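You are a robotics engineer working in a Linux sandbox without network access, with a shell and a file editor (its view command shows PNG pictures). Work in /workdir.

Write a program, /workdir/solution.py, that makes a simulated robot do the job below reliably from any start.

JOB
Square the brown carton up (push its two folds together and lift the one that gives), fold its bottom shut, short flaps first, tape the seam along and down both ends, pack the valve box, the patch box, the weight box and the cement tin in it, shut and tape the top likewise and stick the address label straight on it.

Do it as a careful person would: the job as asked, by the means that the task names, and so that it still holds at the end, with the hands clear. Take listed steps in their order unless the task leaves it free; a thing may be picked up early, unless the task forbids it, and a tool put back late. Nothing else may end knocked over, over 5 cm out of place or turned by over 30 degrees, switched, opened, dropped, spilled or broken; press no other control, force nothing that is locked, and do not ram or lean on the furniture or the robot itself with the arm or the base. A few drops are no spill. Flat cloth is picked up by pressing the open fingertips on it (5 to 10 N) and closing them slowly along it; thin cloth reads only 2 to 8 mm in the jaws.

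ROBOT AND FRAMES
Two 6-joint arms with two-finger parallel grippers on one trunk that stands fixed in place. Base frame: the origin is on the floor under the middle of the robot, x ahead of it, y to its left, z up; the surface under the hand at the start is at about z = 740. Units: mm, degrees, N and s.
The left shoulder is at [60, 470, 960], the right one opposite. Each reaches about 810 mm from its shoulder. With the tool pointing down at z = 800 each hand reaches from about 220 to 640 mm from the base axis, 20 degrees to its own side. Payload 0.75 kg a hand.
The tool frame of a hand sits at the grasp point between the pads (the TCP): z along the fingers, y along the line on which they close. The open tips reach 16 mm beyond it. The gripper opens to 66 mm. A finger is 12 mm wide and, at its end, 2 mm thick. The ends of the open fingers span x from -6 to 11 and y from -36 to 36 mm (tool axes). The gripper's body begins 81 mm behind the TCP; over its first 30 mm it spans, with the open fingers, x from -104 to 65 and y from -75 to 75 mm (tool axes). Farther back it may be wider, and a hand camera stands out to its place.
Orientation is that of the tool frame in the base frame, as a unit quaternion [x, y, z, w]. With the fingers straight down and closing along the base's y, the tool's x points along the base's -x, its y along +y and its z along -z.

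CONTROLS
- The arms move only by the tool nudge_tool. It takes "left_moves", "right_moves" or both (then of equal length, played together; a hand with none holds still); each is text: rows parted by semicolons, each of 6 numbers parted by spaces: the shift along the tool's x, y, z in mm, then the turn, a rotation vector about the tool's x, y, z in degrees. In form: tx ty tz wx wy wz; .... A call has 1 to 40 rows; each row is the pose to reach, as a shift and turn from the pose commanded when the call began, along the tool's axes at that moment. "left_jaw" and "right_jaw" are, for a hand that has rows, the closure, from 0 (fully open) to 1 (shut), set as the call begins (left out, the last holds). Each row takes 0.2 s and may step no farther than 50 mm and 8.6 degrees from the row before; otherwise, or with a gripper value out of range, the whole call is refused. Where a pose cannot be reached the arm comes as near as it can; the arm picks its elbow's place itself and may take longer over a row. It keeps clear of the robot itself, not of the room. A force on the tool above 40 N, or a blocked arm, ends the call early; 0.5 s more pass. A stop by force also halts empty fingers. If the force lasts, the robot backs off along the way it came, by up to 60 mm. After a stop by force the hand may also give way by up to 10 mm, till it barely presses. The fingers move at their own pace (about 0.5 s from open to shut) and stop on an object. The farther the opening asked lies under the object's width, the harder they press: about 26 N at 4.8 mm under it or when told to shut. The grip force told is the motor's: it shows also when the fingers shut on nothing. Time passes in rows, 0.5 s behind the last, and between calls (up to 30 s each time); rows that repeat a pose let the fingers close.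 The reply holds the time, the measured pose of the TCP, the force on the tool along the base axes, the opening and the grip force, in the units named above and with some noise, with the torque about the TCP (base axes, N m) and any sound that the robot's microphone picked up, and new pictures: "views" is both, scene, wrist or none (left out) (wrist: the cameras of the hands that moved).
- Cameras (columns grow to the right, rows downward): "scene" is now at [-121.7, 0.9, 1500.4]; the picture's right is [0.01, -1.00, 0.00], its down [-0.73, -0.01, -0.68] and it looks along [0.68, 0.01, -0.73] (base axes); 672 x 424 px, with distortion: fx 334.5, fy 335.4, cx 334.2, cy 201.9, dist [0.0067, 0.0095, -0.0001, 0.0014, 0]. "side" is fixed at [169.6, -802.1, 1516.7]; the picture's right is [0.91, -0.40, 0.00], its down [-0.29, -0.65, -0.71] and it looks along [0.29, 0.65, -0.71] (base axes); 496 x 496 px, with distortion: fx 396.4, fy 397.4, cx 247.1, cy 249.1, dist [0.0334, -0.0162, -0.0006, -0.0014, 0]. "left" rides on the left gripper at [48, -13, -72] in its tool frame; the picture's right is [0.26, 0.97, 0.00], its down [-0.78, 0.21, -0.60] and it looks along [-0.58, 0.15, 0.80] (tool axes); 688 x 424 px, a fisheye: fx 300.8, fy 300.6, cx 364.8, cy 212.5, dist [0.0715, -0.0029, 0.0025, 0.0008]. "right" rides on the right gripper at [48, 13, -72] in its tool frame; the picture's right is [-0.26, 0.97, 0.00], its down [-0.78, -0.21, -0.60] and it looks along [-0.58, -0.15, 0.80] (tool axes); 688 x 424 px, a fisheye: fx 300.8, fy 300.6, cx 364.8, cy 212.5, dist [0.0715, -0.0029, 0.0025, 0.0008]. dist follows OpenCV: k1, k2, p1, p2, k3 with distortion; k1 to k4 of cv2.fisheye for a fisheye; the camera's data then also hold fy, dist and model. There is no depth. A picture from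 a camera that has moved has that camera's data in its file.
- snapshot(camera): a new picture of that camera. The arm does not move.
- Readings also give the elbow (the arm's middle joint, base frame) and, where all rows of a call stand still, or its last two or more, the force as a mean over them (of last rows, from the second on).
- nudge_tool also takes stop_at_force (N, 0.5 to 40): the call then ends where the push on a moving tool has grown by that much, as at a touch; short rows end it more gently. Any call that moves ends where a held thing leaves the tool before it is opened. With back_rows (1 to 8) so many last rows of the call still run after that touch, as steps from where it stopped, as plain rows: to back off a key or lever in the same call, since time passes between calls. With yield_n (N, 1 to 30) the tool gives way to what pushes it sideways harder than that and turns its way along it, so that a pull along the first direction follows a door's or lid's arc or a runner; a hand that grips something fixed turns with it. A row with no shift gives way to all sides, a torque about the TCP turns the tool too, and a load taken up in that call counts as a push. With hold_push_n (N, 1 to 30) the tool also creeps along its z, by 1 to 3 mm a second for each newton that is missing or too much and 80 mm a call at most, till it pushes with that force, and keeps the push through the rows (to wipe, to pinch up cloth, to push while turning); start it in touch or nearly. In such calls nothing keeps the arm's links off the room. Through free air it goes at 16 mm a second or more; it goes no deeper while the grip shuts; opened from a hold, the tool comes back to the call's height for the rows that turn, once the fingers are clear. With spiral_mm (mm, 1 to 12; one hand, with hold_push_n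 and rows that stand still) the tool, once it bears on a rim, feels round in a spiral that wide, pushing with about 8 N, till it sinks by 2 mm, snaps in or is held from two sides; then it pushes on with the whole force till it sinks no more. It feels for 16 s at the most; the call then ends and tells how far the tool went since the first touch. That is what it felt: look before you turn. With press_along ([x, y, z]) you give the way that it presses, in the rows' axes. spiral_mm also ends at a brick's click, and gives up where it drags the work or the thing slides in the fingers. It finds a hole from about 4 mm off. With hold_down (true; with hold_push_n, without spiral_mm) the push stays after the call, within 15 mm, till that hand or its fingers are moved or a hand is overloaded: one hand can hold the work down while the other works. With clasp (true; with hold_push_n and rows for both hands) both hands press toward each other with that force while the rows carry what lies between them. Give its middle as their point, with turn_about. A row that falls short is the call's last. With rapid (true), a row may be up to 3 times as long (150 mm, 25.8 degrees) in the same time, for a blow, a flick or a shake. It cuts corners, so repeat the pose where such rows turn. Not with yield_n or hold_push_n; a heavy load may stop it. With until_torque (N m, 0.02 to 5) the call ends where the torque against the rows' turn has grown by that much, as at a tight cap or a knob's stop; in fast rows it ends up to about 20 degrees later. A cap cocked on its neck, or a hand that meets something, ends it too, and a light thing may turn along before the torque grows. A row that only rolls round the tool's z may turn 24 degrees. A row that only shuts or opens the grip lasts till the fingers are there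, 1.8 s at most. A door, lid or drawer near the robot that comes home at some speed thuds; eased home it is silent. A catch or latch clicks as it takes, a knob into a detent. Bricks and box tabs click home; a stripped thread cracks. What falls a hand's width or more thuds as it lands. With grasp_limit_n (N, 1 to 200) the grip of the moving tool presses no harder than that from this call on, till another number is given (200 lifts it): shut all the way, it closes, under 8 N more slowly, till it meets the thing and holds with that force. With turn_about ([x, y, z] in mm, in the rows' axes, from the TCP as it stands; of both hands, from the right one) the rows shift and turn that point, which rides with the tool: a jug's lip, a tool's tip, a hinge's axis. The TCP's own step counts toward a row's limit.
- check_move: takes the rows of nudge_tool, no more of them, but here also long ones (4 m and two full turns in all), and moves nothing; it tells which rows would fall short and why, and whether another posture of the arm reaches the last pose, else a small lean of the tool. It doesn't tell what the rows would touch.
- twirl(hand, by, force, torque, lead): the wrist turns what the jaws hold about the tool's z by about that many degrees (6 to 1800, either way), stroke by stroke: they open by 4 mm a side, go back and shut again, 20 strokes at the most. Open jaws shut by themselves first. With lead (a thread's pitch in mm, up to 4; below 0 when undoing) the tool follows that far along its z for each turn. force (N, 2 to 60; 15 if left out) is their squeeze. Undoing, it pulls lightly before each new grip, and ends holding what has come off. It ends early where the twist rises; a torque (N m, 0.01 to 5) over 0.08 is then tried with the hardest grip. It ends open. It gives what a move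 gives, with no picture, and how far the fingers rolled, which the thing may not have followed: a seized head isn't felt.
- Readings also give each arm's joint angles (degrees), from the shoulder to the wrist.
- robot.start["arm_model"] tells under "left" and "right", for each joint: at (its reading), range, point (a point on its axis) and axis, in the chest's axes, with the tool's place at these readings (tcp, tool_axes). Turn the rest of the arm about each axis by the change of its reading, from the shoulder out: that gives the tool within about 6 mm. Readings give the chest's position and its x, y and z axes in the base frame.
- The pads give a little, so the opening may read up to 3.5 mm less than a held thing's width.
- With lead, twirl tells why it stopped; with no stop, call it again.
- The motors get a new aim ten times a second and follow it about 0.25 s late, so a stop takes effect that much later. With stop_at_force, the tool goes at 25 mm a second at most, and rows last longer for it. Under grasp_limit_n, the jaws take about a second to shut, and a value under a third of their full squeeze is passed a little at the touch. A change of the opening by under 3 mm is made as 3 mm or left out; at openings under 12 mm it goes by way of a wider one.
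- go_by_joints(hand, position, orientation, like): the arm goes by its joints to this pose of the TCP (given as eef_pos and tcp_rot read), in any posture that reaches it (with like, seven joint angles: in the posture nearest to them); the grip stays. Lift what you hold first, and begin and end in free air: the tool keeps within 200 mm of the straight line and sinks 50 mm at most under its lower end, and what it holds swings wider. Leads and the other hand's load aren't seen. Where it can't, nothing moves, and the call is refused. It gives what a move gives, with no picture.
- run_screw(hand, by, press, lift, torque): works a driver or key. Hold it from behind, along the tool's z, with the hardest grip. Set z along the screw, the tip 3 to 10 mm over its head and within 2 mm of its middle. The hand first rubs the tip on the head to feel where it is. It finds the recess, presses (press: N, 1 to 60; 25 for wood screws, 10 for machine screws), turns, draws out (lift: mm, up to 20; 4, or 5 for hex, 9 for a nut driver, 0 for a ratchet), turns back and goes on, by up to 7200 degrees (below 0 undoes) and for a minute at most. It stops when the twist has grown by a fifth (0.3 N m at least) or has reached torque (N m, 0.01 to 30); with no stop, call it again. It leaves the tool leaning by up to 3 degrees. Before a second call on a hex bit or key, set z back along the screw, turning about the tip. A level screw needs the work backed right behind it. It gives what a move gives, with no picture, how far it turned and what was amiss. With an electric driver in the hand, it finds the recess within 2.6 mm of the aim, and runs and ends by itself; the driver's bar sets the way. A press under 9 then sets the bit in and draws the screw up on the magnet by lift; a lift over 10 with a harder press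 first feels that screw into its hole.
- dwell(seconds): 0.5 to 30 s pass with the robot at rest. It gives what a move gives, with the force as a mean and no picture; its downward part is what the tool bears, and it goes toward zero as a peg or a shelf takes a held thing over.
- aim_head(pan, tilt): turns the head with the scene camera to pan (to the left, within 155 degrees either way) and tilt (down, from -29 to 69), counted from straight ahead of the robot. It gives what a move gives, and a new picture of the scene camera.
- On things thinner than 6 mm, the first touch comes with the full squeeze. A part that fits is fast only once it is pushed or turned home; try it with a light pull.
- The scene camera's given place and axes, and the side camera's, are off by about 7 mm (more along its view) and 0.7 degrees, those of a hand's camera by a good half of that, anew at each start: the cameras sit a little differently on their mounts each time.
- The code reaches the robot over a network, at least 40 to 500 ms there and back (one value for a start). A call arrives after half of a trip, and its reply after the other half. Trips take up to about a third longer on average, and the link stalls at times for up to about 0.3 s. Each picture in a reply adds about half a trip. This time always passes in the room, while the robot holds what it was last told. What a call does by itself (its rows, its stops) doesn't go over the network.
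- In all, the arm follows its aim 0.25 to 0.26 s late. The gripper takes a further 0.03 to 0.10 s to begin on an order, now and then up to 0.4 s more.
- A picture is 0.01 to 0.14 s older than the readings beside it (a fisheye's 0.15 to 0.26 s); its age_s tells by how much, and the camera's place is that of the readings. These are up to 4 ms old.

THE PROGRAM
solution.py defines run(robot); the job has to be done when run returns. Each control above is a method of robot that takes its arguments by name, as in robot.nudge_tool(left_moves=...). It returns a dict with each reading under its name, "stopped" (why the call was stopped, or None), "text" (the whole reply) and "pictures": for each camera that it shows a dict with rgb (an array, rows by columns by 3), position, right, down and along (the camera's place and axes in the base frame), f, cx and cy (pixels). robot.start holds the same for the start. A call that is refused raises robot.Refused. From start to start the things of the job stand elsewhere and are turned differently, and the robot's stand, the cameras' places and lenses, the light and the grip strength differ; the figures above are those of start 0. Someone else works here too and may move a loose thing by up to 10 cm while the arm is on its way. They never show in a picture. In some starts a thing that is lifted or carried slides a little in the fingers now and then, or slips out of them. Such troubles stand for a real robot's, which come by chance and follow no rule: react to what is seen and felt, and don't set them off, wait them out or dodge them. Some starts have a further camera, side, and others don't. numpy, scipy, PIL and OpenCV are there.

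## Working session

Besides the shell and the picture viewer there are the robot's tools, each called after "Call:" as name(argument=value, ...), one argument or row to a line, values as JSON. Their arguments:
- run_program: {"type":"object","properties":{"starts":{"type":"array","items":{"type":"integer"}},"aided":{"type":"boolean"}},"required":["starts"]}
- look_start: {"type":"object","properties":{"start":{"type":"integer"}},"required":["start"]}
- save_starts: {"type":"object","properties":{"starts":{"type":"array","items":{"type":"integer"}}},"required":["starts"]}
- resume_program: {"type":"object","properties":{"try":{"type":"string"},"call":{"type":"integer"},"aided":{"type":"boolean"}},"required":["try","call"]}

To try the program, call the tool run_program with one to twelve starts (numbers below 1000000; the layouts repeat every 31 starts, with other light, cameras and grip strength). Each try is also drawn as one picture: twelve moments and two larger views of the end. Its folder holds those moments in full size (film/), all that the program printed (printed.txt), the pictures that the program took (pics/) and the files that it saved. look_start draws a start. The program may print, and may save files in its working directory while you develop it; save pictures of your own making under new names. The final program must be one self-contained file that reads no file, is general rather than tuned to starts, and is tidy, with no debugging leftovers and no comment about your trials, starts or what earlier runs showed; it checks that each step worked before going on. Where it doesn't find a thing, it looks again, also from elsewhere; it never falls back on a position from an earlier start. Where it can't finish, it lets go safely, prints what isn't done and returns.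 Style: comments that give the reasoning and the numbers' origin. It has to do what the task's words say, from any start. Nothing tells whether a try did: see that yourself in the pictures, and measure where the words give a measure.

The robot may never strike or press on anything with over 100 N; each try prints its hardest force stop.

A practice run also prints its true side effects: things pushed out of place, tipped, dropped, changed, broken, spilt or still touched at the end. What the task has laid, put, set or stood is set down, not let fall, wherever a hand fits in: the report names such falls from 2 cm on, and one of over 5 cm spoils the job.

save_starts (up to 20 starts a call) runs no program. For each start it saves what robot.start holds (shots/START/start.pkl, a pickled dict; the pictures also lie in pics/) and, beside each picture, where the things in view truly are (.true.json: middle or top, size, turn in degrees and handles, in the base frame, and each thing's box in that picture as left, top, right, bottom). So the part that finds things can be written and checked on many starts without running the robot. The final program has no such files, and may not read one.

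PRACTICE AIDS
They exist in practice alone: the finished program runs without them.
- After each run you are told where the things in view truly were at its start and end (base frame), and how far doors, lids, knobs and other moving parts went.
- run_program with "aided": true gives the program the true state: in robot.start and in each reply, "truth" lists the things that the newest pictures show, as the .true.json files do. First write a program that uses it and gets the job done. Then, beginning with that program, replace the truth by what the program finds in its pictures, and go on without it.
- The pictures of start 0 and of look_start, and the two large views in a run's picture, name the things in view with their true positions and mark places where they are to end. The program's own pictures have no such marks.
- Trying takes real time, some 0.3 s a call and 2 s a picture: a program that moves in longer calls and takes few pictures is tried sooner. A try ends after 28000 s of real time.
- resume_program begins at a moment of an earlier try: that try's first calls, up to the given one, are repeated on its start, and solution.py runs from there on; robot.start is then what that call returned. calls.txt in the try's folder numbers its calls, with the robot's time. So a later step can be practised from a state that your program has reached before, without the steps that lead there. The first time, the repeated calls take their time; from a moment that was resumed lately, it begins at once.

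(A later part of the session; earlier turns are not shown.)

```bash
cd /workdir; cat src/h_job.py
```

```text
    # ------------------------------------------------------------ taping

    def see_gun(self, *views):
        """Looks for the gun lying as it should: in the given pictures, and then in the head's and the right hand's."""
        gun = next((gun for gun in map(find_gun, itertools.chain(views, self.bot.views(R, RIGHT_SPOTS[:2]))) if gun is not None), None)
        if gun is not None:
            self.note_gun(gun)
        return gun is not None

    def fetching_way(self, gun):
        """Straight to its place if there are reach and room for that, and else part of the way."""
        def margin(path):
            return min(ease(R, path), self.room.clearance(hand_balls(R, path, 50), skip=("gun",)))

        self.note_gun(gun)
        hands = list(itertools.product((0, 20, -20), (1, -1)))
        whole = max((fetching(gun, self.gun_home, along, *hand, extra) for along in (-270, -252, -234) for hand in hands for extra in (0, 360)),
                    key=lambda path: min(8, margin(path)))
        return whole if margin(whole) > 2 else max((pulling(gun, self.gun_home, *hand) for hand in hands), key=margin)

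    def fetch_gun(self):
        """Makes sure that the gun lies where it belongs; it may have slipped out of the hand."""
        bot = self.bot
        for _ in range(4):
            if self.see_gun() and np.all(gap(self.gun, self.gun_home) < vec(35, 15)):
                return
            self.room.solids.pop("gun", None)
            gun = next((gun for gun in map(find_fallen_gun, bot.views(R, RIGHT_SPOTS)) if gun is not None), None)
            if gun is None:
                break
            bot.travel(R, self.fetching_way(gun))
            bot.grip({R: 50}, 3)
            closer = find_fallen_gun(bot.see(R))
            path = self.fetching_way(gun if closer is None else closer)
            bot.travel(R, path)
            bot.settle(R)
            bot.move({R: path[1]}, mm=12)
            del self.room.solids["gun"]
            bot.grip({R: 0}, 7, grasp_limit_n=200)
            rep("tail", [R])  # dev
            if abs(bot.arm[R].width - 22) < 5:
                bot.move({R: path[2:]}, mm=12, deg=5)
            bot.grip({R: 50})
            bot.move({R: backed(bot.arm[R].aim, 90)}, mm=20)
        raise Trouble("the tape gun can't be put in its place")

    def see_held_gun(self):
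        """The gun shifts in the jaws under load, so its place in them is taken anew before each stretch."""
        bot, arm = self.bot, self.bot.arm[R]
        bot.grip({R: 0}, 1)
        view, model = bot.see(R), held_gun_model(arm.pose)
        for along in (-196, -208, -184):
            x, support = max((fit_edges([view], model, guess, (4, 5, 5, 5), (24, 12, 6, 3))
                              for guess in grid((37, 43, 49), range(-16, 13, 4), [along], (-20, -14, -8, -2))), key=lambda f: f[1])
            log("held", x, "%.2f" % support, "w", arm.width, "roller", (inv(self.top) @ arm.pose @ inv(on_handle(*x)))[:3, 3])  # dev
            if support > 0.6:
                self.hold = x
                arm.carry(placed(inv(on_handle(*x)), GUN_BALLS))
                return
        raise Trouble("the tape gun isn't seen in the hand")

    def take_gun(self):
        bot, arm = self.bot, self.bot.arm[R]
        if "gun" not in self.room.solids:
            self.fetch_gun()
        for _ in range(3):
            before = self.gun
            bot.travel(R, gun_path(before), 1)
            bot.grip({R: OPEN}, 2)
            if not self.see_gun(bot.see(R)):
                del self.room.solids["gun"]
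                raise Trouble("the tape gun isn't seen")
            if gap(before, self.gun)[0] < 30:
                break
        self.gun_home = self.gun
        path = gun_path(self.gun)
        bot.travel(R, path[1:], 1)
        bot.settle(R)
        bot.move({R: path[2]}, mm=12)
        bot.settle(R)
        # A light grip lets the gun swing to its stop as it is lifted; only then is it gripped hard.
        bot.grip({R: 0}, 7, grasp_limit_n=14)
        if abs(arm.width - 22) > 5:
            raise Trouble("the tape gun's handle isn't in the jaws")
        del self.room.solids["gun"]
        self.hold = vec(48, 0, -194, -9)
        arm.carry(placed(inv(on_handle(*self.hold)), GUN_BALLS))
        bot.move({R: path[3]}, mm=12, rest=2)
        bot.grip({R: 0}, grasp_limit_n=200)
        self.see_held_gun()

    def put_gun_back(self):
        bot, arm = self.bot, self.bot.arm[R]
        if arm.load is not None:
            with contextlib.suppress(Trouble):
                self.see_held_gun()
            path = laying_down(self.gun_home, self.hold)
            bot.travel(R, [shifted(path[0], 50 * Z)] + path, 1)
            bot.settle(R)
            bot.move({R: path}, mm=8, rest=1)
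            rep("laid", [R])  # dev
            arm.load = None
            bot.grip({R: OPEN})
            bot.move({R: backed(path[-1], 90)}, mm=20)
        if self.gun_home is not None:
            self.fetch_gun()

    def roll(self, *stations, mm=8):
        """Takes the roller through stations (along, height, pitch). Tells whether tape was heard coming off."""
        self.bot.heard.clear()
        self.bot.move({R: [rolling(self.top, *s) @ on_handle(*self.hold) for s in stations]}, mm=mm, deg=4)
        arm = self.bot.arm[R]  # dev
        log(vec(*stations[-1]), "lag", self.top[:3, :3].T @ (arm.pose - arm.aim)[:3, 3], arm.width, *self.bot.heard)  # dev
        return "rip" in self.bot.heard

    def press_roller(self, first, step, most):
        """Presses harder step by step till the tape is heard to take, which needs 3 to 5 N. Returns how many steps."""
        for count in range(most):
            if self.roll(first + count * step, mm=4) or self.bot.arm[R].lag(self.top[:3, :3] @ (0, *step[:2])) > 10:
                break
        return count

    def hover(self, *stations):
        self.roll(*stations, mm=16)
        self.bot.settle(R)
        self.see_held_gun()

    def tape_wall(self, end, pitch, heights):
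        """The tape takes in stretches of 20 mm, each where the roller presses. The gun points nearly square at the
        wall, as it would twist in the jaws otherwise; the left hand pushes back against it."""
        self.hover((end * 146, heights[0], pitch))
        self.bot.shift({L: 8 * end * self.top[:3, 1]})
        along, step = end * 135, vec(-2.5 * end, 0, 0)
        for height in heights:
            along += step[0] * (self.press_roller(vec(along, height, pitch), step, 9) - 1)

    def lay_tape(self):
        bot = self.bot
        bot.clear_off(R)
        if self.holding_shut():
            self.see_standing(SHUT)
        else:
            bot.clear_off(L)
            if self.see_standing(SHUT, HALF_FOLDED[2])[2:].min() > 75:
                self.hold_shut()
            else:
                self.put_gun_back()
                self.fold_long(begun=True)
        if bot.arm[R].load is None:
            self.take_gun()
        top = self.top
        route = [(-200, 20, 135), (-150, -26, 153), (-113, 35, 90), (110, 0, 90), (146, -6, 12), (120, -28, 12), (160, 110, 70)]
        bot.travel(R, [rolling(top, *s) @ on_handle(*self.hold) for s in route], 1)
        bot.move({L: holding_seam(top, -55)}, mm=8)
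        self.see_held_gun()
        self.tape_wall(-1, 153, (-26, -6))
        self.hover((-150, 5, 150), (-140, 38, 115), (-113, 35, 90))
        height = 14 - 2 * self.press_roller(vec(-113, 14, 90), vec(0, -2, 0), 12) - 4
        self.roll((-113, height, 90), (-35, height, 90))
        # The roller holds the flaps while the left hand changes over.
        bot.shift({L: 110 * Z}, mm=15)
        bot.grip({L: 0}, 1)
        bot.travel(L, [holding_aside(top, 50), holding_aside(top, -40)])
        bot.move({L: holding_aside(top, -40)}, mm=8)
        self.roll((110, height, 90))
        self.roll((120, 30, 85), (146, 20, 55), mm=12)
        self.tape_wall(1, 12, (-6, -26))
        kt("taped")  # dev
        # Drawn away from the carton, the tape parts at the blade.
        self.roll((146, -24, 22), (158, 0, 50), (160, 110, 70), mm=12)
        bot.shift({L: 100 * Z}, mm=15)
        bot.clear_off(L)

    def tape_is_whole(self):
        """The head sees the top and the near end; the right hand looks at the far end, and at the top once more."""
        bot = self.bot
        bot.clear_off(L, R)
        self.see_standing(SHUT, HALF_FOLDED[2])
        top, along_top, down_ends = self.top, grid([0], np.linspace(-110, 110, 12), [2]), grid([0], (125, -125), (-12, -31))
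        eyes = [at(top, (aside_by, -250, 190)) for aside_by in (0, -50, -100, -150)]
        views = filter(None, [bot.see(), bot.look_from(R, eyes, at(top, -100 * Y))])
        marks = np.array([tape_marks(view, top, np.vstack([along_top, down_ends])) for view in views])
        log("tape", (100 * marks).round())  # dev
        return marks.max(0)[:12].min() > 0.04 and marks.max(0)[12:].min() > 0.2

    def finish_taping(self):
        """A gap in the tape gets a second strip over it."""
        for strips in range(3):
            self.put_gun_back()
            if self.tape_is_whole():
                return
            print("tape has a gap")  # dev
            if strips < 2:
                self.lay_tape()
        raise Trouble("the tape has a gap")

    # ------------------------------------------------------------ moving the carton

    def clasp(self, hands, steps, jaws):
        """Takes the carton between the hands and through some steps. hands(*step, mm off the walls) gives their poses."""
        bot, way = self.bot, steps[0][0][:3, 1]

        def poses(some, out):
            return {hand: [hands(*step, out)[hand] for step in some] for hand in (L, R)}

        bot.grip(jaws, 1)
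        for hand, beside in poses(steps, 18).items():
            bot.travel(hand, [shifted(beside[0], 70 * Z)] + beside + poses(steps[-1:], -10)[hand])
        bot.move(poses(steps[:1], 18), mm=20)
        bot.settle(L, R)
        # 13 mm of give between the two arms clasps with about 10 N. With the joints' friction on top of it,
        # much more would read as a force stop; so the clasp is also eased for the last step.
        for out in range(-3, -22, -2):
            bot.move(poses(steps[:1], out), mm=6, rest=1)
            give = sum(arm.lag(MIRROR[hand] * way) for hand, arm in bot.arm.items())
            log("give", out, round(give, 1), *[arm.force for arm in bot.arm.values()])  # dev
            if give > 8:
                break
        else:
            raise Trouble("the carton isn't between the hands")
        out -= (13 - give) / 2
        held = poses(steps[:-1], out)
        bot.move({hand: held[hand] + poses(steps[-1:], out + 1.5)[hand] for hand in (L, R)}, mm=10, deg=5, rest=1)
        kt("carried"); rep()  # dev
        bot.move(poses(steps[-1:], 18), mm=5)
        bot.shift({L: 70 * Z, R: 70 * Z}, mm=12)

    def true_up(self):
        """The standing carton may have sheared, and its flaps would then jam. It is held for 5 s some way past square."""
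        for k in range(5):
            if abs(self.skew) < 5 + k / 2:
                return
            past = np.clip(-(0.3 + 0.2 * k) * self.skew, -15, 15)
            self.clasp(truing, [(at_level(self.top, ON_FLAPS - 24), twist) for twist in [self.skew] + [past] * 25 + [0]], {L: OPEN, R: 0})
            self.see_flaps()
        raise Trouble("the carton won't stand square")

    def slide_to(self, spot, flaps):
        """Slides the standing carton over the bench."""
        height = self.top[2, 3] - TABLE
        goal = at_level(spot, height)
        for slides in range(5):
            self.bot.clear_off(L, R)
            self.see_standing(flaps, doubt=1)
            far, turn = gap(self.top, goal)
            if far < 14 + 5 * slides and turn < 4 + slides:
                return
            route = [self.top, goal]
            # The tips can't hold the full carton sideways; so it is first turned the way that it is to go.
            if far > 50:
                way = (goal - self.top)[:3, 3]
                heading = np.clip(wrap(math.degrees(math.atan2(-way[0], way[1])), 180), 8, 40)
                route[1:1] = [level(*frame[:2, 3], heading, frame[2, 3]) for frame in route]
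            self.clasp(shoving, [(at_level(frame, height - 24),) for frame in chain(route, 40, 10)], {L: 0, R: OPEN})
            self.note_standing(goal, FLAP * cos(flaps[0]))
        raise Trouble("the carton won't slide to its place")

    def see_roll(self):
        """By how many degrees the taped carton is still to be turned over."""
        self.bot.clear_off(L, R)
        view, down, up = self.bot.see(), at_level(self.top, ON_FLAPS), at_level(self.top, ON_BOTTOM)
        fits = {180: self.fit_standing(view, down, [SHUT], 2), 0: self.fit_standing(view, up, [UPRIGHT], 2),
                90: locate(view, half_turned_model, [(*up[:2, 3], yaw_of(up))], (108, 108), 30, (8, 8, 3))}
        # Both ways up have the same outline; but the shut end is evenly lit (its log brightness spreads by 0.03 to
        # 0.06), while the open one is not (0.2 to 0.45).
        even = view.read(view.pixel(at(level(*fits[0][0][:3], down[2, 3]), grid((-65, -45, 45, 65), range(-90, 91, 20), [0]))))[:, 2].std() < 0.12
        log("turned", even, {k: (f[0][:3], round(f[1], 2)) for k, f in fits.items()})  # dev
        roll = max(fits, key=lambda roll: fits[roll][1] - 0.08 * (roll == (0 if even else 180)))
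        self.note_standing(level(*fits[roll][0][:3], (down if roll else up)[2, 3]) @ pose(24 * X * (roll == 90)), FLAP * (roll == 0))
        return roll

    def turn_over(self):
        roll = self.see_roll() if self.again else 180
        if roll == 180:
            self.slide_to(self.packing_spot, SHUT)
        if roll:
            # With the tips far apart, only one of them would bear if the hand is a degree askew.
            self.clasp(turning, turning_steps(self.top, roll), {L: 0, R: 26})
            if self.see_roll():
                raise Trouble("the carton hasn't turned over")

    # ------------------------------------------------------------ packing

    def pack(self, name):
        bot = self.bot
        if name not in self.goods:
            return
        self.slide_to(self.packing_spot, UPRIGHT)
        # A good that has slipped or been moved may first need a better place, and the carton out of the way for that.
        if not self.packing(self.goods[name], self.top):
            if not self.parking(self.goods[name], self.top):
                self.slide_back()
            self.set_down(self.take(name, lambda good: self.parking(good, self.top)))
            self.slide_to(self.packing_spot, UPRIGHT)
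        path = self.take(name, lambda good: self.packing(good, self.top))
        bot.travel(L, path)
        bot.settle(L)
        bot.move({L: [path[1], shifted(path[2], 25 * Z)]}, mm=14)
        bot.settle(L)
        bot.move({L: shifted(path[2], -2 * Z)}, mm=6, rest=1)
        rep("put", [L])  # dev
        self.release()
        bot.move({L: path[1::-1]}, mm=16)
        self.see_good(name)
        if name in self.goods:
            raise Trouble(f"the {name} isn't in the carton")

    def slide_back(self):
        """The flaps are lower now, so the hand that folds them needs more room from the robot's own stand."""
        self.slide_to(shifted(self.taping_spot, max(0, 400 - self.taping_spot[0, 3]) * X), UPRIGHT)

    # ------------------------------------------------------------ the label

    def see_label(self):
        label = find_label(self.bot.see(), FEEDER_TOP, LABEL_WHITE, 0, lambda p: p[0] > 400 and on_bench(p))
        if label is None:
            raise Trouble("the label isn't seen on its feeder")
        log("label", label[:2, 3], round(yaw_of(label), 1))  # dev
        self.label, self.room.solids["feeder"] = label, feeder_solids(label)

    def take_label(self):
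        """The fingers come askew by the twist; without it, the wrist would be straight over the carton."""
        bot = self.bot

        def margin(choice):
            path = peeling(self.label, *choice)
            return min(self.room.clearance(hand_balls(L, path[:3], 26), skip=("feeder",)), ease(L, path), ease(L, sticking(self.top, choice[1])))

        for _ in range(3):
            bot.clear_off(L)
            self.see_label()
            choice = max(itertools.product((20, 30), (-38, -30, -22, 0, 15, 22)), key=margin)
            bot.travel(L, peeling(self.label, *choice))
            bot.grip({L: 26}, 3)
            x, support = fit_edges([bot.see(L)], label_model(FEEDER_TOP), (*self.label[:2, 3], yaw_of(self.label)), (4, 4, 2), (14, 8, 4))
            log("label way", choice, round(margin(choice)), x, "%.2f" % support)  # dev
            if support > 0.3:
                break
        path = peeling(level(*x, FEEDER_TOP) if support > 0.3 else self.label, *choice)
        for tool in path[1:3]:
            bot.move({L: tool}, mm=10)
            bot.settle(L)
        bot.grip({L: 0}, 6, grasp_limit_n=200)
        bot.move({L: path[3:]}, mm=6)
        bot.arm[L].carry(points_as_balls([(0, 0, 60)], 10))
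        self.twist = choice[1]

    def see_held_label(self):
        """The label's turn and shift in the left fingers, as the right hand's camera sees it hanging."""
        bot, top = self.bot, self.top
        bot.grip({R: OPEN}, 1)
        bot.travel(L, sticking(top, self.twist))
        for along, height in ((125, 85), (140, 70), (110, 100)):
            bot.travel(R, [dabbing(top, along, height), dabbing(top, 45, 0), dabbing(top, -50, 0)])
            bot.settle(L, R)
            bot.grip({L: 0}, 1)
            view, pinch = bot.see(R), bot.arm[L].pose @ inv(on_label(0, self.twist)) @ pose((15 - LABEL_HALF[0]) * X)
            x, support = max((fit_edges([view], held_label_model(pinch), guess, (6, 6, 8, 6), (24, 12, 6, 3))
                              for guess in grid((-6, 6), [0], (-12, 0, 12), (10, 17))), key=lambda f: f[1])
            log("held label", x, "%.2f" % support)  # dev
            if support > 0.45:
                return x[2], x[1]
        # If it is still on its feeder, the fingers have missed it.
        bot.clear_off(R, L)
        self.see_label()
        bot.arm[L].load = None
        raise Trouble("the label isn't in the fingers")

    def stick_label(self):
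        bot = self.bot
        if self.label is None:
            return
        if bot.arm[L].load is None:
            bot.clear_off(L, R)
            self.see_standing(SHUT)
            self.take_label()
        top = self.top
        turn, across = self.see_held_label()
        path = sticking(top, self.twist - turn, -across)
        bot.grip({R: 46}, 1)
        bot.move({L: path[0]})
        bot.settle(L)
        self.label = bot.arm[L].load = None
        bot.move({L: path[1:]}, mm=5)
        # The right hand presses the label down, and holds it while the left finger is drawn off the glue.
        # It dabs with about 10 N, as a wipe would drag the carton along.
        dabs = [[dabbing(top, along, height) for height in (12, -6, -6, 12)] for along in range(50, -51, -10)]
        bot.move({R: sum(dabs[:5], []) + dabs[5][:3]}, mm=9)
        bot.move({L: shifted(path[-1], 5 * Z)}, jaws={L: 14}, rest=3)
        bot.move({L: [shifted(path[-1], top[:3, :3] @ d) for d in ((0, 35, 7), (0, 65, 90))]}, mm=8)
        bot.move({R: dabs[5][3:] + sum(dabs[6:], []) + [dabbing(top, -50, 70)]}, mm=9)

    def check_label(self):
        bot = self.bot
        bot.clear_off(L, R)
        self.see_standing(SHUT)
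        place = label_place(self.top)
        label = find_label(bot.see(), place[2, 3], LABEL_SHEET, yaw_of(place), lambda p: norm((p - place[:3, 3])[:2]) < 60)
        if label is None:
            raise Trouble("the label isn't seen on the carton")
        log("stuck", (inv(place) @ label)[:2, 3], wrap(yaw_of(label) - yaw_of(place), 180), Spy.T.get("address label"))  # dev
        if abs(wrap(yaw_of(label) - yaw_of(place), 180)) > 8:
            raise Trouble("the label is askew")


def run(robot):
    job = Job(robot)
    steps = job.steps()
    for k, (_, step) in enumerate(steps):
        try:
            job.attempt(step)
        except Trouble as trouble:
            job.let_go()
            print(f"Stopped, as {trouble}. Not done: {'; '.join(words for words, _ in steps[k:])}.")
            return
    print("Done: the carton is packed, taped and labelled.")
```

```bash
cd /workdir; sed -n 1,300p src/g_job.py
```

```text
# ---------------------------------------------------------------- the job

FIXED = ("stand", "back", "spares", "feeder", "gun")
# Angles of the four upper flaps: standing, shut, and as they spring back while they are folded one after the other.
UPRIGHT, SHUT = (0, 0, 0, 0), (90, 90, 90, 90)
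HALF_FOLDED = ((65, 65, 0, 0), (75, 75, 40, 0), (75, 75, 40, 40))
# Where the hands' cameras search for what the head's doesn't find.
LEFT_SPOTS = grid((330, 470, 600), (150, -100))
RIGHT_SPOTS = grid((440, 300, 580), (-680, -420))


def on_bench(point):
    return 200 < point[0] < 690 and -620 < point[1] < 700


class Job:
    def __init__(self, robot):
        self.bot = Mover(robot)
        self.goods, self.tumbled, self.carried = {}, set(), None
        self.gun = self.gun_home = self.hold = self.label = self.twist = self.flat = self.top = None
        self.squaring_spot = self.taping_spot = self.packing_spot = self.sweep = None
        self.again, self.opened, self.skew = 0, False, 0.0

    @property
    def room(self):
        return self.bot.room

    def steps(self):
        def shutting(side):
            return [(f"fold the {side}'s short flaps", self.fold_short), (f"fold the {side}'s long flaps", self.fold_long),
                    (f"tape the {side}", self.lay_tape), (f"put the gun back and check the {side}'s tape", self.finish_taping)]

        return ([("calibrate", self.bot.survey), ("find the things", self.look_round), ("make room", self.make_room),
                 ("square the carton up", self.square_up), ("stand it up", self.stand_up)]
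                + shutting("bottom") + [("turn the carton over", self.turn_over)]
                + [(f"pack the {name}", functools.partial(self.pack, name)) for name in SIZES]
                + [("slide the carton back", self.slide_back)] + shutting("top")
                + [("stick the label on", self.stick_label), ("check the label", self.check_label)])

    def attempt(self, step, count=4):
        """Each step begins from how things are, so after trouble it can be done again."""
        for k in range(count):
            self.again = k
            try:
                if self.again:
                    self.recover()
                return step()
            except Trouble as trouble:
                print("again:", trouble, [(f.name, f.lineno) for f in traceback.extract_tb(trouble.__traceback__)][1:4])  # dev
                if k == count - 1:
                    raise

    def recover(self):
        """Takes the hands out of touch, and sets a carried good down again or finds where it fell."""
        self.bot.back_off(R)
        if not self.holding_shut():
            self.bot.back_off(L)
        if self.carried and self.bot.arm[L].load is not None:
            self.set_down(self.carried[0])
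        self.carried = None
        for name in [name for name in self.goods if name not in self.room.solids]:
            self.tumbled.add(name)
            self.see_good(name)

    def let_go(self):
        """Leaves everything lying and the hands clear, as far as that can still be done."""
        for step in (self.recover, self.put_gun_back, lambda: self.bot.back_off(L), lambda: self.bot.clear_off(L, R)):
            with contextlib.suppress(Trouble):
                step()

    # ------------------------------------------------------------ looking

    def note_good(self, good):
        self.goods[good.name] = good
        self.room.solids[good.name] = [good_solid(good)]
        t = Spy.T.get(good.name)  # dev
        log(good.name, good.size, good.frame[:2, 3], round(yaw_of(good.frame)), t and ("err", good.frame[:2, 3] - t["centre"][:2], round(wrap(yaw_of(good.frame) - t["yaw"], 180)), t["tilt"]))  # dev

    def see_good(self, name):
        """Finds a good on the bench, or else in the open carton, and then strikes it off."""
        packing = self.top is not None and self.top[2, 3] < TABLE + ON_BOTTOM + 1 and self.top[2, 2] > 0.9
        for view in self.bot.views(L, [self.top[:2, 3], *LEFT_SPOTS] if packing else LEFT_SPOTS):
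            for miss, good in find_good(view, name, on_bench, name in self.tumbled):
                if packing and np.all(np.abs(at(inv(self.top), good.frame[:3, 3])[:2]) < (HALF_SHORT, HALF_LONG)):
                    log(name, "in carton", good.size, at(inv(self.top), good.frame[:3, 3]), "%.1f" % miss)  # dev
                    del self.goods[name]
                    return self.room.solids.pop(name, None)
                if miss < 4.5:
                    return self.note_good(good)
        raise Trouble(f"the {name} isn't seen")

    def note_gun(self, frame):
        self.gun = frame
        self.room.solids["gun"] = gun_solids(frame)
        log("gun", frame[:3, 3], round(yaw_of(frame)), frame[2, 2])  # dev

    def see_flat(self, view, guess, reach, turn):
        x, support = locate(view, flat_model, [guess], reach, turn, (8, 8, 3))
        log("flat", x, "%.2f" % support, carton_words())  # dev
        if support < 0.4:
            raise Trouble("the flat carton isn't seen")
        self.flat = level(*x)
        self.room.solids["carton"] = [Solid(self.flat, (-FLAT_HALF, -FLAT_LONG, 0), (FLAT_HALF, 0, 14))]

    def look_round(self):
        bot = self.bot
        log(bot.errors)  # dev
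        if self.again:
            bot.call("aim_head", pan=-8 + 6 * (-1) ** self.again, tilt=46 + 3 * self.again)
        bot.clear_off(L, R)
        view = bot.see()
        self.see_flat(view, (450, -20, 0), (140, 180), 36)
        self.see_label()
        for name in SIZES:
            self.see_good(name)
        if not self.see_gun():
            raise Trouble("the tape gun isn't seen")
        self.room.map_bench(view, [at(good.frame, good.corners) for good in self.goods.values()]
                            + [at(self.label, block((-58, 90), (-62, 62), (-75, 0))),
                               at(self.gun, np.vstack([ring(-105, 59, 56, (-29, 29)), HANDLE, block((-180, 12), (-12, 32), (-29, 26))]))])

    # ------------------------------------------------------------ planning

    def margin(self, paths, names=FIXED):
        """How well the hands can follow their poses: mm of room, or twice the degrees of joint slack if that is less."""
        return min(min(self.room.clearance(hand_balls(hand, chain(path, 40, 20)), only=names), 2 * ease(hand, path))
                   for hand, path in paths.items())

    def squaring_margin(self, flat, names=FIXED):
        margin = self.room.clearance(flat_balls(flat), only=names)
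        margin = margin if margin < 0 else min(margin, self.margin(squaring_paths(flat), names))
        lying = lying_frame((*lying_spot(flat)[:2, 3], yaw_of(flat), 0))
        return margin if margin < 0 else min(margin, self.margin({R: standing_path(lying, self.taping_spot)}, names))

    def next_drag(self, flat, names=FIXED):
        """(point, shift, frames) of the drag that brings the flat carton nearest to its spot and touches least."""
        goal, options = flat_balls(self.squaring_spot)[:, :3], []
        for spot in grid((0, -90, 90), (-40, -110, -185, -240, -330), [0]):
            point = at(flat, spot)
            way = at(self.squaring_spot, spot) - point
            for aside_by in (0, 20, -20) if point[0] > self.room.front + 20 else ():
                shift = way * min(1, 70 / (norm(way) + 1)) + aside_by * Y
                frames = dragged(flat, point, shift)
                balls = [flat_balls(frame) for frame in frames[1:]]
                if norm(shift) > 8:
                    squeeze = max(0, 10 - self.room.clearance(np.vstack(balls), only=names))
                    options.append((np.linalg.norm(balls[-1][:, :3] - goal, axis=1).mean() + 2 * squeeze, point, shift, frames))
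        for _, point, shift, frames in sorted(options, key=lambda o: o[0]):
            if self.margin({R: [on_flat(point, 60), on_flat(point, 0), on_flat(point + shift, 0)]}) > 6:
                return point, shift, frames
        raise Trouble("the flat carton is out of reach")

    def plan(self):
        """Chooses where the carton is squared up, and notes all the room that the work will take."""
        front = self.room.front
        self.taping_spot = level(max(378, front + 95), -182, 40, TABLE + ON_FLAPS)
        self.packing_spot = level(max(345, front + 80), -55, 18, TABLE + ON_BOTTOM)
        spots = grid(np.arange(max(365, front + 70), 450, 15), np.arange(-96, 110, 12), (0, 10, -10))
        best = 0
        for spot in sorted(spots, key=lambda s: norm((s - (385, -60, 5)) * (1, 0.6, 3))):
            margin = self.squaring_margin(level(*spot))
            if margin > best:
                best, self.squaring_spot = margin, level(*spot)
            if best > 14:
                break
        if best < 4:
            raise Trouble("no room to square the carton up")
        frames = [self.flat]
        for _ in range(6):
            if gap(frames[-1], self.squaring_spot)[0] > 10 or gap(frames[-1], self.squaring_spot)[1] > 3:
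                frames += self.next_drag(frames[-1])[2]
        balls = [flat_balls(frame) for frame in frames]
        balls += [hand_balls(hand, chain(path, 20, 10)) for hand, path in squaring_paths(self.squaring_spot).items()]
        balls += [carton_balls(blend(self.taping_spot, shifted(self.packing_spot, 84 * Z), s), ON_FLAPS, 0) for s in (0, 0.5, 1)]
        balls += [hand_balls(L, [turning(*step, 18)[L] for step in turning_steps(self.packing_spot)], 0)]
        balls = np.vstack(balls)
        self.sweep = balls[balls[:, 2] - balls[:, 3] < TABLE + 70]
        log("plan", self.squaring_spot[:2, 3], round(yaw_of(self.squaring_spot)), "margin %.0f" % best, "front", front, self.room.left, np.array(gap(frames[-1], self.squaring_spot)), "touch %.0f" % self.room.clearance(np.vstack([flat_balls(f) for f in frames]), only=FIXED), len(frames))  # dev

    # ------------------------------------------------------------ the goods

    def in_the_way(self, good):
        return good_solid(good).clearance(self.sweep) < 12

    def awkward(self, good):
        """Whether the good is easier to take now than it will be when it is to be packed."""
        holds = self.holds(good)
        return holds and not self.packing(good, self.packing_spot, min(8, holds[0][0] - 3))

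    def holds(self, good, top=None, gone=()):
        """The grasps that there are room and reach for: (score, slant, grasp, wrist's bend), best first.
        The open carton stands at top, and the goods named in gone are packed."""
        found = []
        for slant, grasp in grasps(good):
            path = taking(good.frame @ grasp)
            balls = hand_balls(L, path[:3] + [backed(path[2], 20)], good.opening)
            room = self.room.clearance(balls, skip=(good.name, "carton", *gone))
            room = room if top is None else min(room, carton_solid(top, FLAP).clearance(balls))
            # The balls are some mm fatter than the fingers.
            if room > -4:
                found += [(min(room, 10) + min(slack, 15) / 3, slant, grasp, np.sign(q[4])) for slack, q in ways(L, path) if slack > 2]
        return sorted(found, key=lambda f: -f[0])

    def packing(self, good, top, least=-4):
        """A grasp, the wrist's bend and the way into the carton, or None. The good should come down nearly level."""
        wanted = SLOTS[good.name][2]
        holds = self.holds(good, top, list(SIZES)[:list(SIZES).index(good.name)])
        for score, slant, grasp, bend in sorted(holds, key=lambda h: abs(h[1] - wanted) / 2 - h[0]):
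            if abs(slant - wanted) < 20 and score > least:
                return grasp, bend, packing_path(top, good, grasp)
        return None

    def parking(self, good, top=None):
        """A grasp, the wrist's bend and the nearest place out of the way from where the good can be packed, or None."""
        here, room, holds = good.frame, self.room, self.holds(good, top)
        yaws = (yaw_of(here),) if good.round else (-40, 0, 45, 90, 140, 180, -135, -90)
        spots = grid(np.arange(room.front + 35, 620, 15), np.arange(60, room.left - 30, 15), yaws)
        others = [name for name in self.goods if name != good.name] + ["stand"]
        for spot in sorted(spots, key=lambda s: norm(s[:2] - here[:2, 3]) + 0.3 * abs(wrap(s[2] - yaw_of(here)))) if holds else ():
            there = good.moved(level(*spot))
            balls = placed(there.frame, good_balls(good))
            if (balls[:, 0].min() < room.front + 12 or balls[:, 1].max() > room.left - 15 or room.clearance(balls, only=FIXED) < 14
                    or room.clearance(balls, only=others) < 28 or good_solid(there).clearance(self.sweep) < 22
                    or not self.packing(there, self.packing_spot, 12)):
                continue
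            again = [hold for hold in self.holds(there) if hold[0] > 9]
            for _, _, grasp, bend in holds:
                if any(np.allclose(grasp, hold[2]) and bend == hold[3] for hold in again):
                    return grasp, bend, there
        return None

    def take(self, name, choose):
        """Grasps a good. choose(good) gives (grasp, wrist's bend, where it is to go); that last is returned.

        The hand's camera looks last, as the good may have been moved while the arm was on its way."""
        bot, arm = self.bot, self.bot.arm[L]
        for look in range(4):
            before = self.goods[name]
            choice = choose(before)
            if choice is None:
                raise Trouble(f"no way to take the {name}")
            grasp, bend, goal = choice
            bot.travel(L, taking(before.frame @ grasp), bend)
            bot.grip({L: before.opening}, 2)
            found = find_good(bot.see(L), name, lambda p: norm(p[:2] - before.frame[:2, 3]) < 130, name in self.tumbled)
            if found and found[0][0] < 3.5:
                good = found[0][1]
                turn = 0 if good.round else wrap(yaw_of(good.frame) - yaw_of(before.frame), 180)
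                self.note_good(good.moved(level(*good.frame[:2, 3], yaw_of(before.frame) + turn)))
                if good.size == before.size and gap(good.frame, before.frame)[0] < 15 and abs(turn) < 12:
                    break
            elif look < 3:
                self.see_good(name)
        else:
            # The fingers may hide a good from their own camera; the head's fit is then good enough for the jaws.
            if self.goods[name] is not before:
                raise Trouble(f"the {name} isn't seen clearly")
        good = self.goods[name]
        path = taking(good.frame @ grasp)
        bot.move({L: path[1]})
        bot.settle(L)
        bot.move({L: path[2]}, mm=12)
        bot.settle(L)
        rep("at good", [L])  # dev
        del self.room.solids[name]
        # Enough for the heaviest good, and gentle on the boxes.
        bot.grip({L: 0}, 7, grasp_limit_n=15)
        rep("gripped", [L])  # dev
        if not good.size[1] - 12 < arm.width < good.opening - 3:
            raise Trouble(f"the {name} isn't in the jaws")
        arm.carry(placed(inv(grasp), good_balls(good)))
        self.carried = good, grasp, bend
        bot.move({L: path[3]}, mm=16)
        return goal

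    def release(self):
        self.bot.arm[L].load = None
        self.bot.grip({L: self.carried[0].opening})
        self.carried = None

    def set_down(self, there):
        bot, (_, grasp, bend) = self.bot, self.carried
        tool = there.frame @ grasp
        bot.travel(L, [shifted(tool, 80 * Z), tool], bend)
        bot.move({L: shifted(tool, 15 * Z)}, mm=16)
        bot.settle(L)
        bot.move({L: shifted(tool, -3 * Z)}, mm=6)
        rep("put", [L])  # dev
        self.release()
        bot.move({L: taking(tool)[1::-1]}, mm=20)
        self.note_good(there)

    def make_room(self):
        self.plan()
        unmoved = list(self.goods.values())
        while True:
            waiting = sorted(filter(self.in_the_way, unmoved), key=lambda good: -good.frame[1, 3])
            # A good that is hemmed in is freed by moving its nearest neighbour.
```

```bash
cd /workdir; sed -n 300,570p src/g_job.py
```

```text
            # A good that is hemmed in is freed by moving its nearest neighbour.
            near = sorted(unmoved, key=lambda good: gap(good.frame, waiting[0].frame)[0]) if waiting else []
            good = next((good for good in waiting + list(filter(self.awkward, unmoved)) + near if self.parking(good)), None)
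            if good is None:
                break
            self.set_down(self.take(good.name, self.parking))
            unmoved.remove(good)
        if waiting:
            raise Trouble(f"the {waiting[0].name} can't be moved out of the way")

    # ------------------------------------------------------------ squaring up

    def slide_flat(self):
        """Presses on the flat carton and drags it to the chosen spot: the pads hold it better than the bench does."""
        bot, around = self.bot, FIXED + tuple(SIZES)
        bot.clear_off(L)
        for drags in range(12):
            bot.clear_off(R)
            self.see_flat(bot.see(), (*self.flat[:2, 3], yaw_of(self.flat)), (110, 110), 24)
            far, turn = gap(self.flat, self.squaring_spot)
            log("margin", self.squaring_margin(self.flat, around), far, turn)  # dev
            if far < 25 + 5 * drags and turn < 6 + drags and self.squaring_margin(self.flat, around) > 8 - drags:
                return
            point, shift, frames = self.next_drag(self.flat, around)
            bot.travel(R, [on_flat(point, 60), on_flat(point, -7), on_flat(point + shift, -7)])
            bot.move({R: on_flat(point, 2)}, mm=12, jaws={R: 0})
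            # 6 mm of give in the arm presses with about 14 N, and then the hand trails by 4 mm.
            bot.press({R: -3 * Z}, {R: 5})
            bot.shift({R: shift + 4 * unit(shift)}, mm=12, rest=1)
            bot.shift({R: 70 * Z}, mm=20)
            self.flat = frames[-1]
        raise Trouble("the flat carton won't slide")

    def pry_open(self):
        """Pushes the folds together and carries the right one up, till the walls stand. Returns the flat carton's frame."""
        bot, left, right = self.bot, self.bot.arm[L], self.bot.arm[R]
        paths = squaring_paths(self.flat)
        for hand in (L, R):
            bot.travel(hand, paths[hand])
        bot.move({hand: shifted(paths[hand][1], 18 * Z) for hand in (L, R)}, jaws={L: OPEN, R: OPEN})
        bot.settle(L, R)
        # Both hands feel for the bench. The left stays pressed on it, as a stop. The right fold is 4 mm above it.
        bot.shift({L: -18 * Z, R: -18 * Z}, mm=6)
        bot.press({L: -2.5 * Z, R: -2 * Z}, {L: 5.5, R: 3})
        rep("touch")  # dev
        if max(at(arm.pose, TIP * Z)[2] for arm in (left, right)) > TABLE + 11:
            raise Trouble("a hand has come down on the flat carton")
        height = right.pose[2, 3] + 4
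        bot.move({R: pose((*right.aim[:2, 3], height), right.aim[:3, :3])})
        bot.settle(R)
        # With less than about 24 N the carton tips up without opening.
        push = self.flat[:3, 1]
        for _ in range(16):
            bot.shift({R: 5 * push + np.clip(height - right.pose[2, 3], -2, 2) * Z}, mm=3)
            if right.lag(push) > 19 or right.force @ push < -28:
                break
        else:
            raise Trouble("the flat carton gives no hold")
        log("push", "lag %.1f" % right.lag(push), "z %.1f" % (right.pose[2, 3] - height), right.force, left.force)  # dev
        bot.shift({R: 45 * Z + 3 * push}, mm=5)
        kt("lifted"); rep("", [R])  # dev
        flat = self.flat @ pose((0, at(inv(self.flat) @ left.pose, TIP * Z)[1], 0))
        bot.move({R: [raising(flat, angle) for angle in (22, 30, 40, 48)]}, mm=6, deg=3)
        kt("48"); rep("", [R])  # dev
        # The left hand leans back, out of the rising wall's way.
        bot.move({L: at_left_fold(flat, -3, 2, 50), R: raising(flat, 56)}, mm=5, deg=3)
        bot.send({R: [raising(flat, angle) for angle in range(58, 87, 2)]})
        kt("86"); rep("", [R])  # dev
        bot.move({L: [shifted(left.aim, 40 * Z), shearing(flat @ pose(-120 * Y), 90)[L]]}, mm=10, deg=3)
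        return flat

    def bend(self, base, start, end):
        """Bends the walls from the angle start to end, and holds them while the creases set."""
        bot, home, back = self.bot, lying_spot(self.flat), end < 90
        path = [shearing(blend(base, home, s), start + s * (end - start), 0, back) for s in np.linspace(0, 1, 20)]
        bot.move({hand: [step[hand] for step in path] for hand in (L, R)}, mm=10)
        kt("bent %d" % end); rep()  # dev
        bot.call("dwell", seconds=15)
        path = [shearing(home, angle, out, back) for angle, out in ((end, 0), ((end + 90) / 2, 3), (90, 10), (90, 40))]
        bot.move({hand: [step[hand] for step in path] + [shifted(path[-1][hand], 50 * Z)] for hand in (L, R)}, mm=10)

    def fit_lying(self, view, skews):
        home = lying_spot(self.flat)
        guesses = [(*at(home, (0, HALF_SHORT * sin(skew), 0))[:2], yaw_of(home), skew) for skew in skews]
        return locate(view, lying_model, guesses, *(((90, 90), 30) if self.again else ((36, 60), 9)), (8, 8, 3, 8))

    def see_lying(self, skews):
        """Returns the frame under the lying carton, and by how much its walls lean."""
        self.bot.clear_off(L, R)
        x, support = self.fit_lying(self.bot.see(), skews)
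        log("lying", x, "%.2f" % support, carton_words())  # dev
        if support < 0.4:
            raise Trouble("the opened carton isn't seen")
        self.top = lying_frame(x)
        wide = 125 + abs(HALF_SHORT * sin(x[3]))
        self.room.solids["carton"] = [Solid(level(*x[:3]), (-140, -wide, 0), (140, wide, 180))]
        return level(*x[:3]) @ pose(-HALF_SHORT * sin(x[3]) * Y), x[3]

    def square_up(self):
        """The creases keep about 0.7 of a bend that is held, more or less by the card; so bend, look and bend again."""
        bot, end = self.bot, 126
        if not self.opened:
            self.slide_flat()
            self.flat, self.opened = self.pry_open(), True
            self.room.solids["carton"] = [Solid(lying_spot(self.flat), (-150, -150, 0), (150, 150, 180))]
            self.bend(self.flat @ pose(-120 * Y), 90, end)
        for _ in range(5):
            base, skew = self.see_lying((-30, -15, 0, 15))
            # Friction in the creases holds the walls anywhere within some degrees; that is put right once it stands.
            if -5 < skew < 10:
                return
            end = min(140, max(end, 110) - 0.8 * skew) if skew < 0 else 75
            path = [shearing(base, 90 + skew, out, skew > 0) for out in (40, 0)]
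            for hand in (L, R):
                bot.travel(hand, [shifted(path[0][hand], 50 * Z), path[0][hand], shearing(lying_spot(self.flat), end, 0, skew > 0)[hand]])
            bot.move({hand: [step[hand] for step in path] for hand in (L, R)}, mm=15, jaws={L: OPEN, R: OPEN})
            self.bend(base, 90 + skew, end)
        raise Trouble("the carton won't stay square")

    def stands(self):
        self.bot.clear_off(L, R)
        view = self.bot.see()
        standing, lying = self.fit_standing(view, self.taping_spot, [UPRIGHT], 2)[1], self.fit_lying(view, [0])[1]
        log("stands %.2f lies %.2f" % (standing, lying))  # dev
        return standing > lying

    def stand_up(self):
        if not (self.again and self.stands()):
            if self.again:
                self.square_up()
            self.tip_up()
            if not self.stands():
                raise Trouble("the carton has fallen back")
        self.top = self.taping_spot
        self.see_standing(UPRIGHT, doubt=1)
        far, turn = gap(self.top, self.taping_spot)
        if far > 30 or turn > 10:
            self.slide_to(self.taping_spot, UPRIGHT)

    def tip_up(self):
        bot = self.bot
        path = standing_path(self.top, self.taping_spot)
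        bot.grip({R: 44}, 1)
        bot.travel(R, path)
        bot.settle(R)
        bot.move({R: path[1]}, mm=15)
        bot.grip({R: 0})
        rep("pinched", [R])  # dev
        bot.move({R: path[2:-1]}, mm=12, deg=4, rest=2)
        kt("up"); rep("", [R])  # dev
        bot.grip({R: 30})
        bot.move({R: path[-1]}, mm=15)
        self.note_standing(self.taping_spot, FLAP)

    def note_standing(self, top, above):
        self.top = top
        self.room.solids["carton"] = [carton_solid(top, above)]

    def fit_standing(self, view, top, guesses, doubt):
        """guesses: for the upper flaps. The greater the doubt (0 to 2), the farther round top the carton is sought."""
        reach, turn = ((18, 6), (42, 15), (108, 30))[doubt]
        guesses = [(*top[:2, 3], yaw_of(top), skew, *flaps) for flaps in guesses for skew in ((0,), (0, -12), (0, -15, -30))[doubt]]
        return locate(view, standing_model(top[2, 3] - TABLE), guesses, (reach, reach), turn, (8, 8, 3, 3, 8, 8, 8, 8))

    def see_standing(self, *guesses, doubt=0):
        """Finds the standing carton again. Returns the angles of its upper flaps."""
        x, support = self.fit_standing(self.bot.see(), self.top, guesses, 2 if self.again else doubt)
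        log("standing", x, "%.2f" % support, carton_words())  # dev
        if support < 0.4:
            raise Trouble("the carton isn't seen standing")
        self.note_standing(level(*x[:3], self.top[2, 3]), FLAP * cos(np.abs(x[4:]).min()))
        self.skew = x[3]
        return x[4:]

    def see_flaps(self):
        self.bot.clear_off(L, R)
        return self.see_standing(UPRIGHT, *HALF_FOLDED)

    # ------------------------------------------------------------ folding

    def fold_short(self):
        """Both short flaps at once, so that the pushes cancel; far past level and held there, as they spring back."""
        bot = self.bot
        if self.again:
            self.see_flaps()
        if self.top[2, 3] > TABLE + ON_BOTTOM + 1:
            self.true_up()
        arcs = {hand: [pushing_short(self.top, hand, angle) for angle in range(0, 121, 10)] for hand in (L, R)}
        for hand in (L, R):
            bot.travel(hand, [pushing_short(self.top, hand, 0, 40)] + arcs[hand])
        bot.grip({L: OPEN, R: OPEN}, 1)
        bot.settle(L, R)
        bot.move(arcs, mm=8)
        kt("short"); rep()  # dev
        bot.call("dwell", seconds=10)
        bot.move({hand: [pushing_short(self.top, hand, angle, off) for angle, off in ((100, 4), (80, 6), (50, 15), (20, 50))]
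                  for hand in (L, R)}, mm=15)
        bot.clear_off(L, R)
        if self.see_standing(HALF_FOLDED[0])[:2].min() < 45:
            raise Trouble("the short flaps don't stay folded")

    def fold_long(self, begun=False):
        """The short flaps have to be level, or the long ones jam on them: the right fingers wedge them down.
        That is no longer needed once the far flap leans over them."""
        far = 0
        if begun or self.again:
            self.bot.back_off(L)
            flaps = self.see_flaps()
            far = flaps[2] * (flaps[2] > 15)
            if not far and flaps[:2].min() < 45:
                self.fold_short()
        bot, top, right = self.bot, self.top, self.bot.arm[R]
        bot.travel(R, [wedging(top, 120), wedging(top, -33), straddling(top, 0, 60), straddling(top, 90, 60), straddling(top, 90, -45)])
        bot.travel(L, [pinching(top, far, -45)] + [pinching(top, angle) for angle in (far, 55, 80)])
        bot.grip({L: OPEN, R: OPEN}, 1)
        if not far:
            bot.move({R: wedging(top, 45)})
            bot.settle(L, R)
            bot.move({R: wedging(top, -16)}, mm=6)
            # A little give in the jaws keeps the flaps' edges from snapping past level.
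            bot.grip({R: right.width - 2.5}, 2)
            bot.move({R: wedging(top, -33)}, mm=4)
            kt("wedged"); rep("", [R])  # dev
        bot.move({L: pinching(top, far)}, mm=15)
        bot.grip({L: 0}, grasp_limit_n=200)
        rep("pinch", [L])  # dev
        bot.move({L: [pinching(top, angle) for angle in np.linspace(far, 55, 12)]})
        kt("55"); rep()  # dev
        bot.grip({R: 10})
        bot.move({R: wedging(top, 110)}, mm=15)
        bot.move({L: [pinching(top, angle) for angle in range(60, 81, 5)]})
        kt("80"); rep("", [L])  # dev
        # The near flap is pushed close to the left hand, which keeps the carton from sliding and turning.
        beside = straddling(top, 0, 60, 28)
        bot.move({R: [shifted(beside, 56 * Z), beside]}, mm=20, deg=8, jaws={R: OPEN})
        bot.move({R: [straddling(top, angle, 60) for angle in range(0, 81, 10)]}, mm=6)
        kt("near"); rep()  # dev
        bot.call("dwell", seconds=5)
        bot.move({R: [straddling(top, 60, 60, 3), straddling(top, 40, 60, 14), straddling(top, 30, 60, 24), straddling(top, 30, -45, 24)]}, mm=15)
        kt("over"); rep("", [R])  # dev
        bot.move({R: [straddling(top, angle, -45) for angle in (40, 50, 60, 68)]}, mm=6)
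        bot.move({L: pinching(top, 66)}, deg=4)
        bot.grip({L: 22})
        kt("hand over"); rep()  # dev
        bot.move({L: [pinching(top, 66, -18), shifted(pinching(top, 66, -30), 50 * Z)]}, mm=12)
        bot.move({R: [straddling(top, 80, -45), straddling(top, 90, -45), straddling(top, 90, -45, -10)]}, mm=5, rest=2)
        kt("shut"); rep("", [R])  # dev
        self.note_standing(top, 2)
        self.hold_shut()
        kt("held"); rep()  # dev
        bot.shift({R: 70 * Z}, mm=12)
        if not self.holding_shut():
            raise Trouble("the long flaps don't lie flat")

    def hold_shut(self):
        bot = self.bot
        bot.grip({L: OPEN}, 1)
        bot.travel(L, [holding_seam(self.top, 50), holding_seam(self.top, -55)])
        bot.settle(L)
        bot.move({L: holding_seam(self.top, -30)}, mm=8, rest=2)

    def holding_shut(self):
        """Whether the left fingertips are on the seam, no higher than flaps that lie flat would let them be."""
        if self.top is None:
            return False
        x, y, z = at(inv(self.top) @ self.bot.arm[L].pose, TIP * Z)
        log("seam hold", vec(x, y, z))  # dev
        return abs(x) < 20 and abs(y - 20) < 30 and -12 < z < 14
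```

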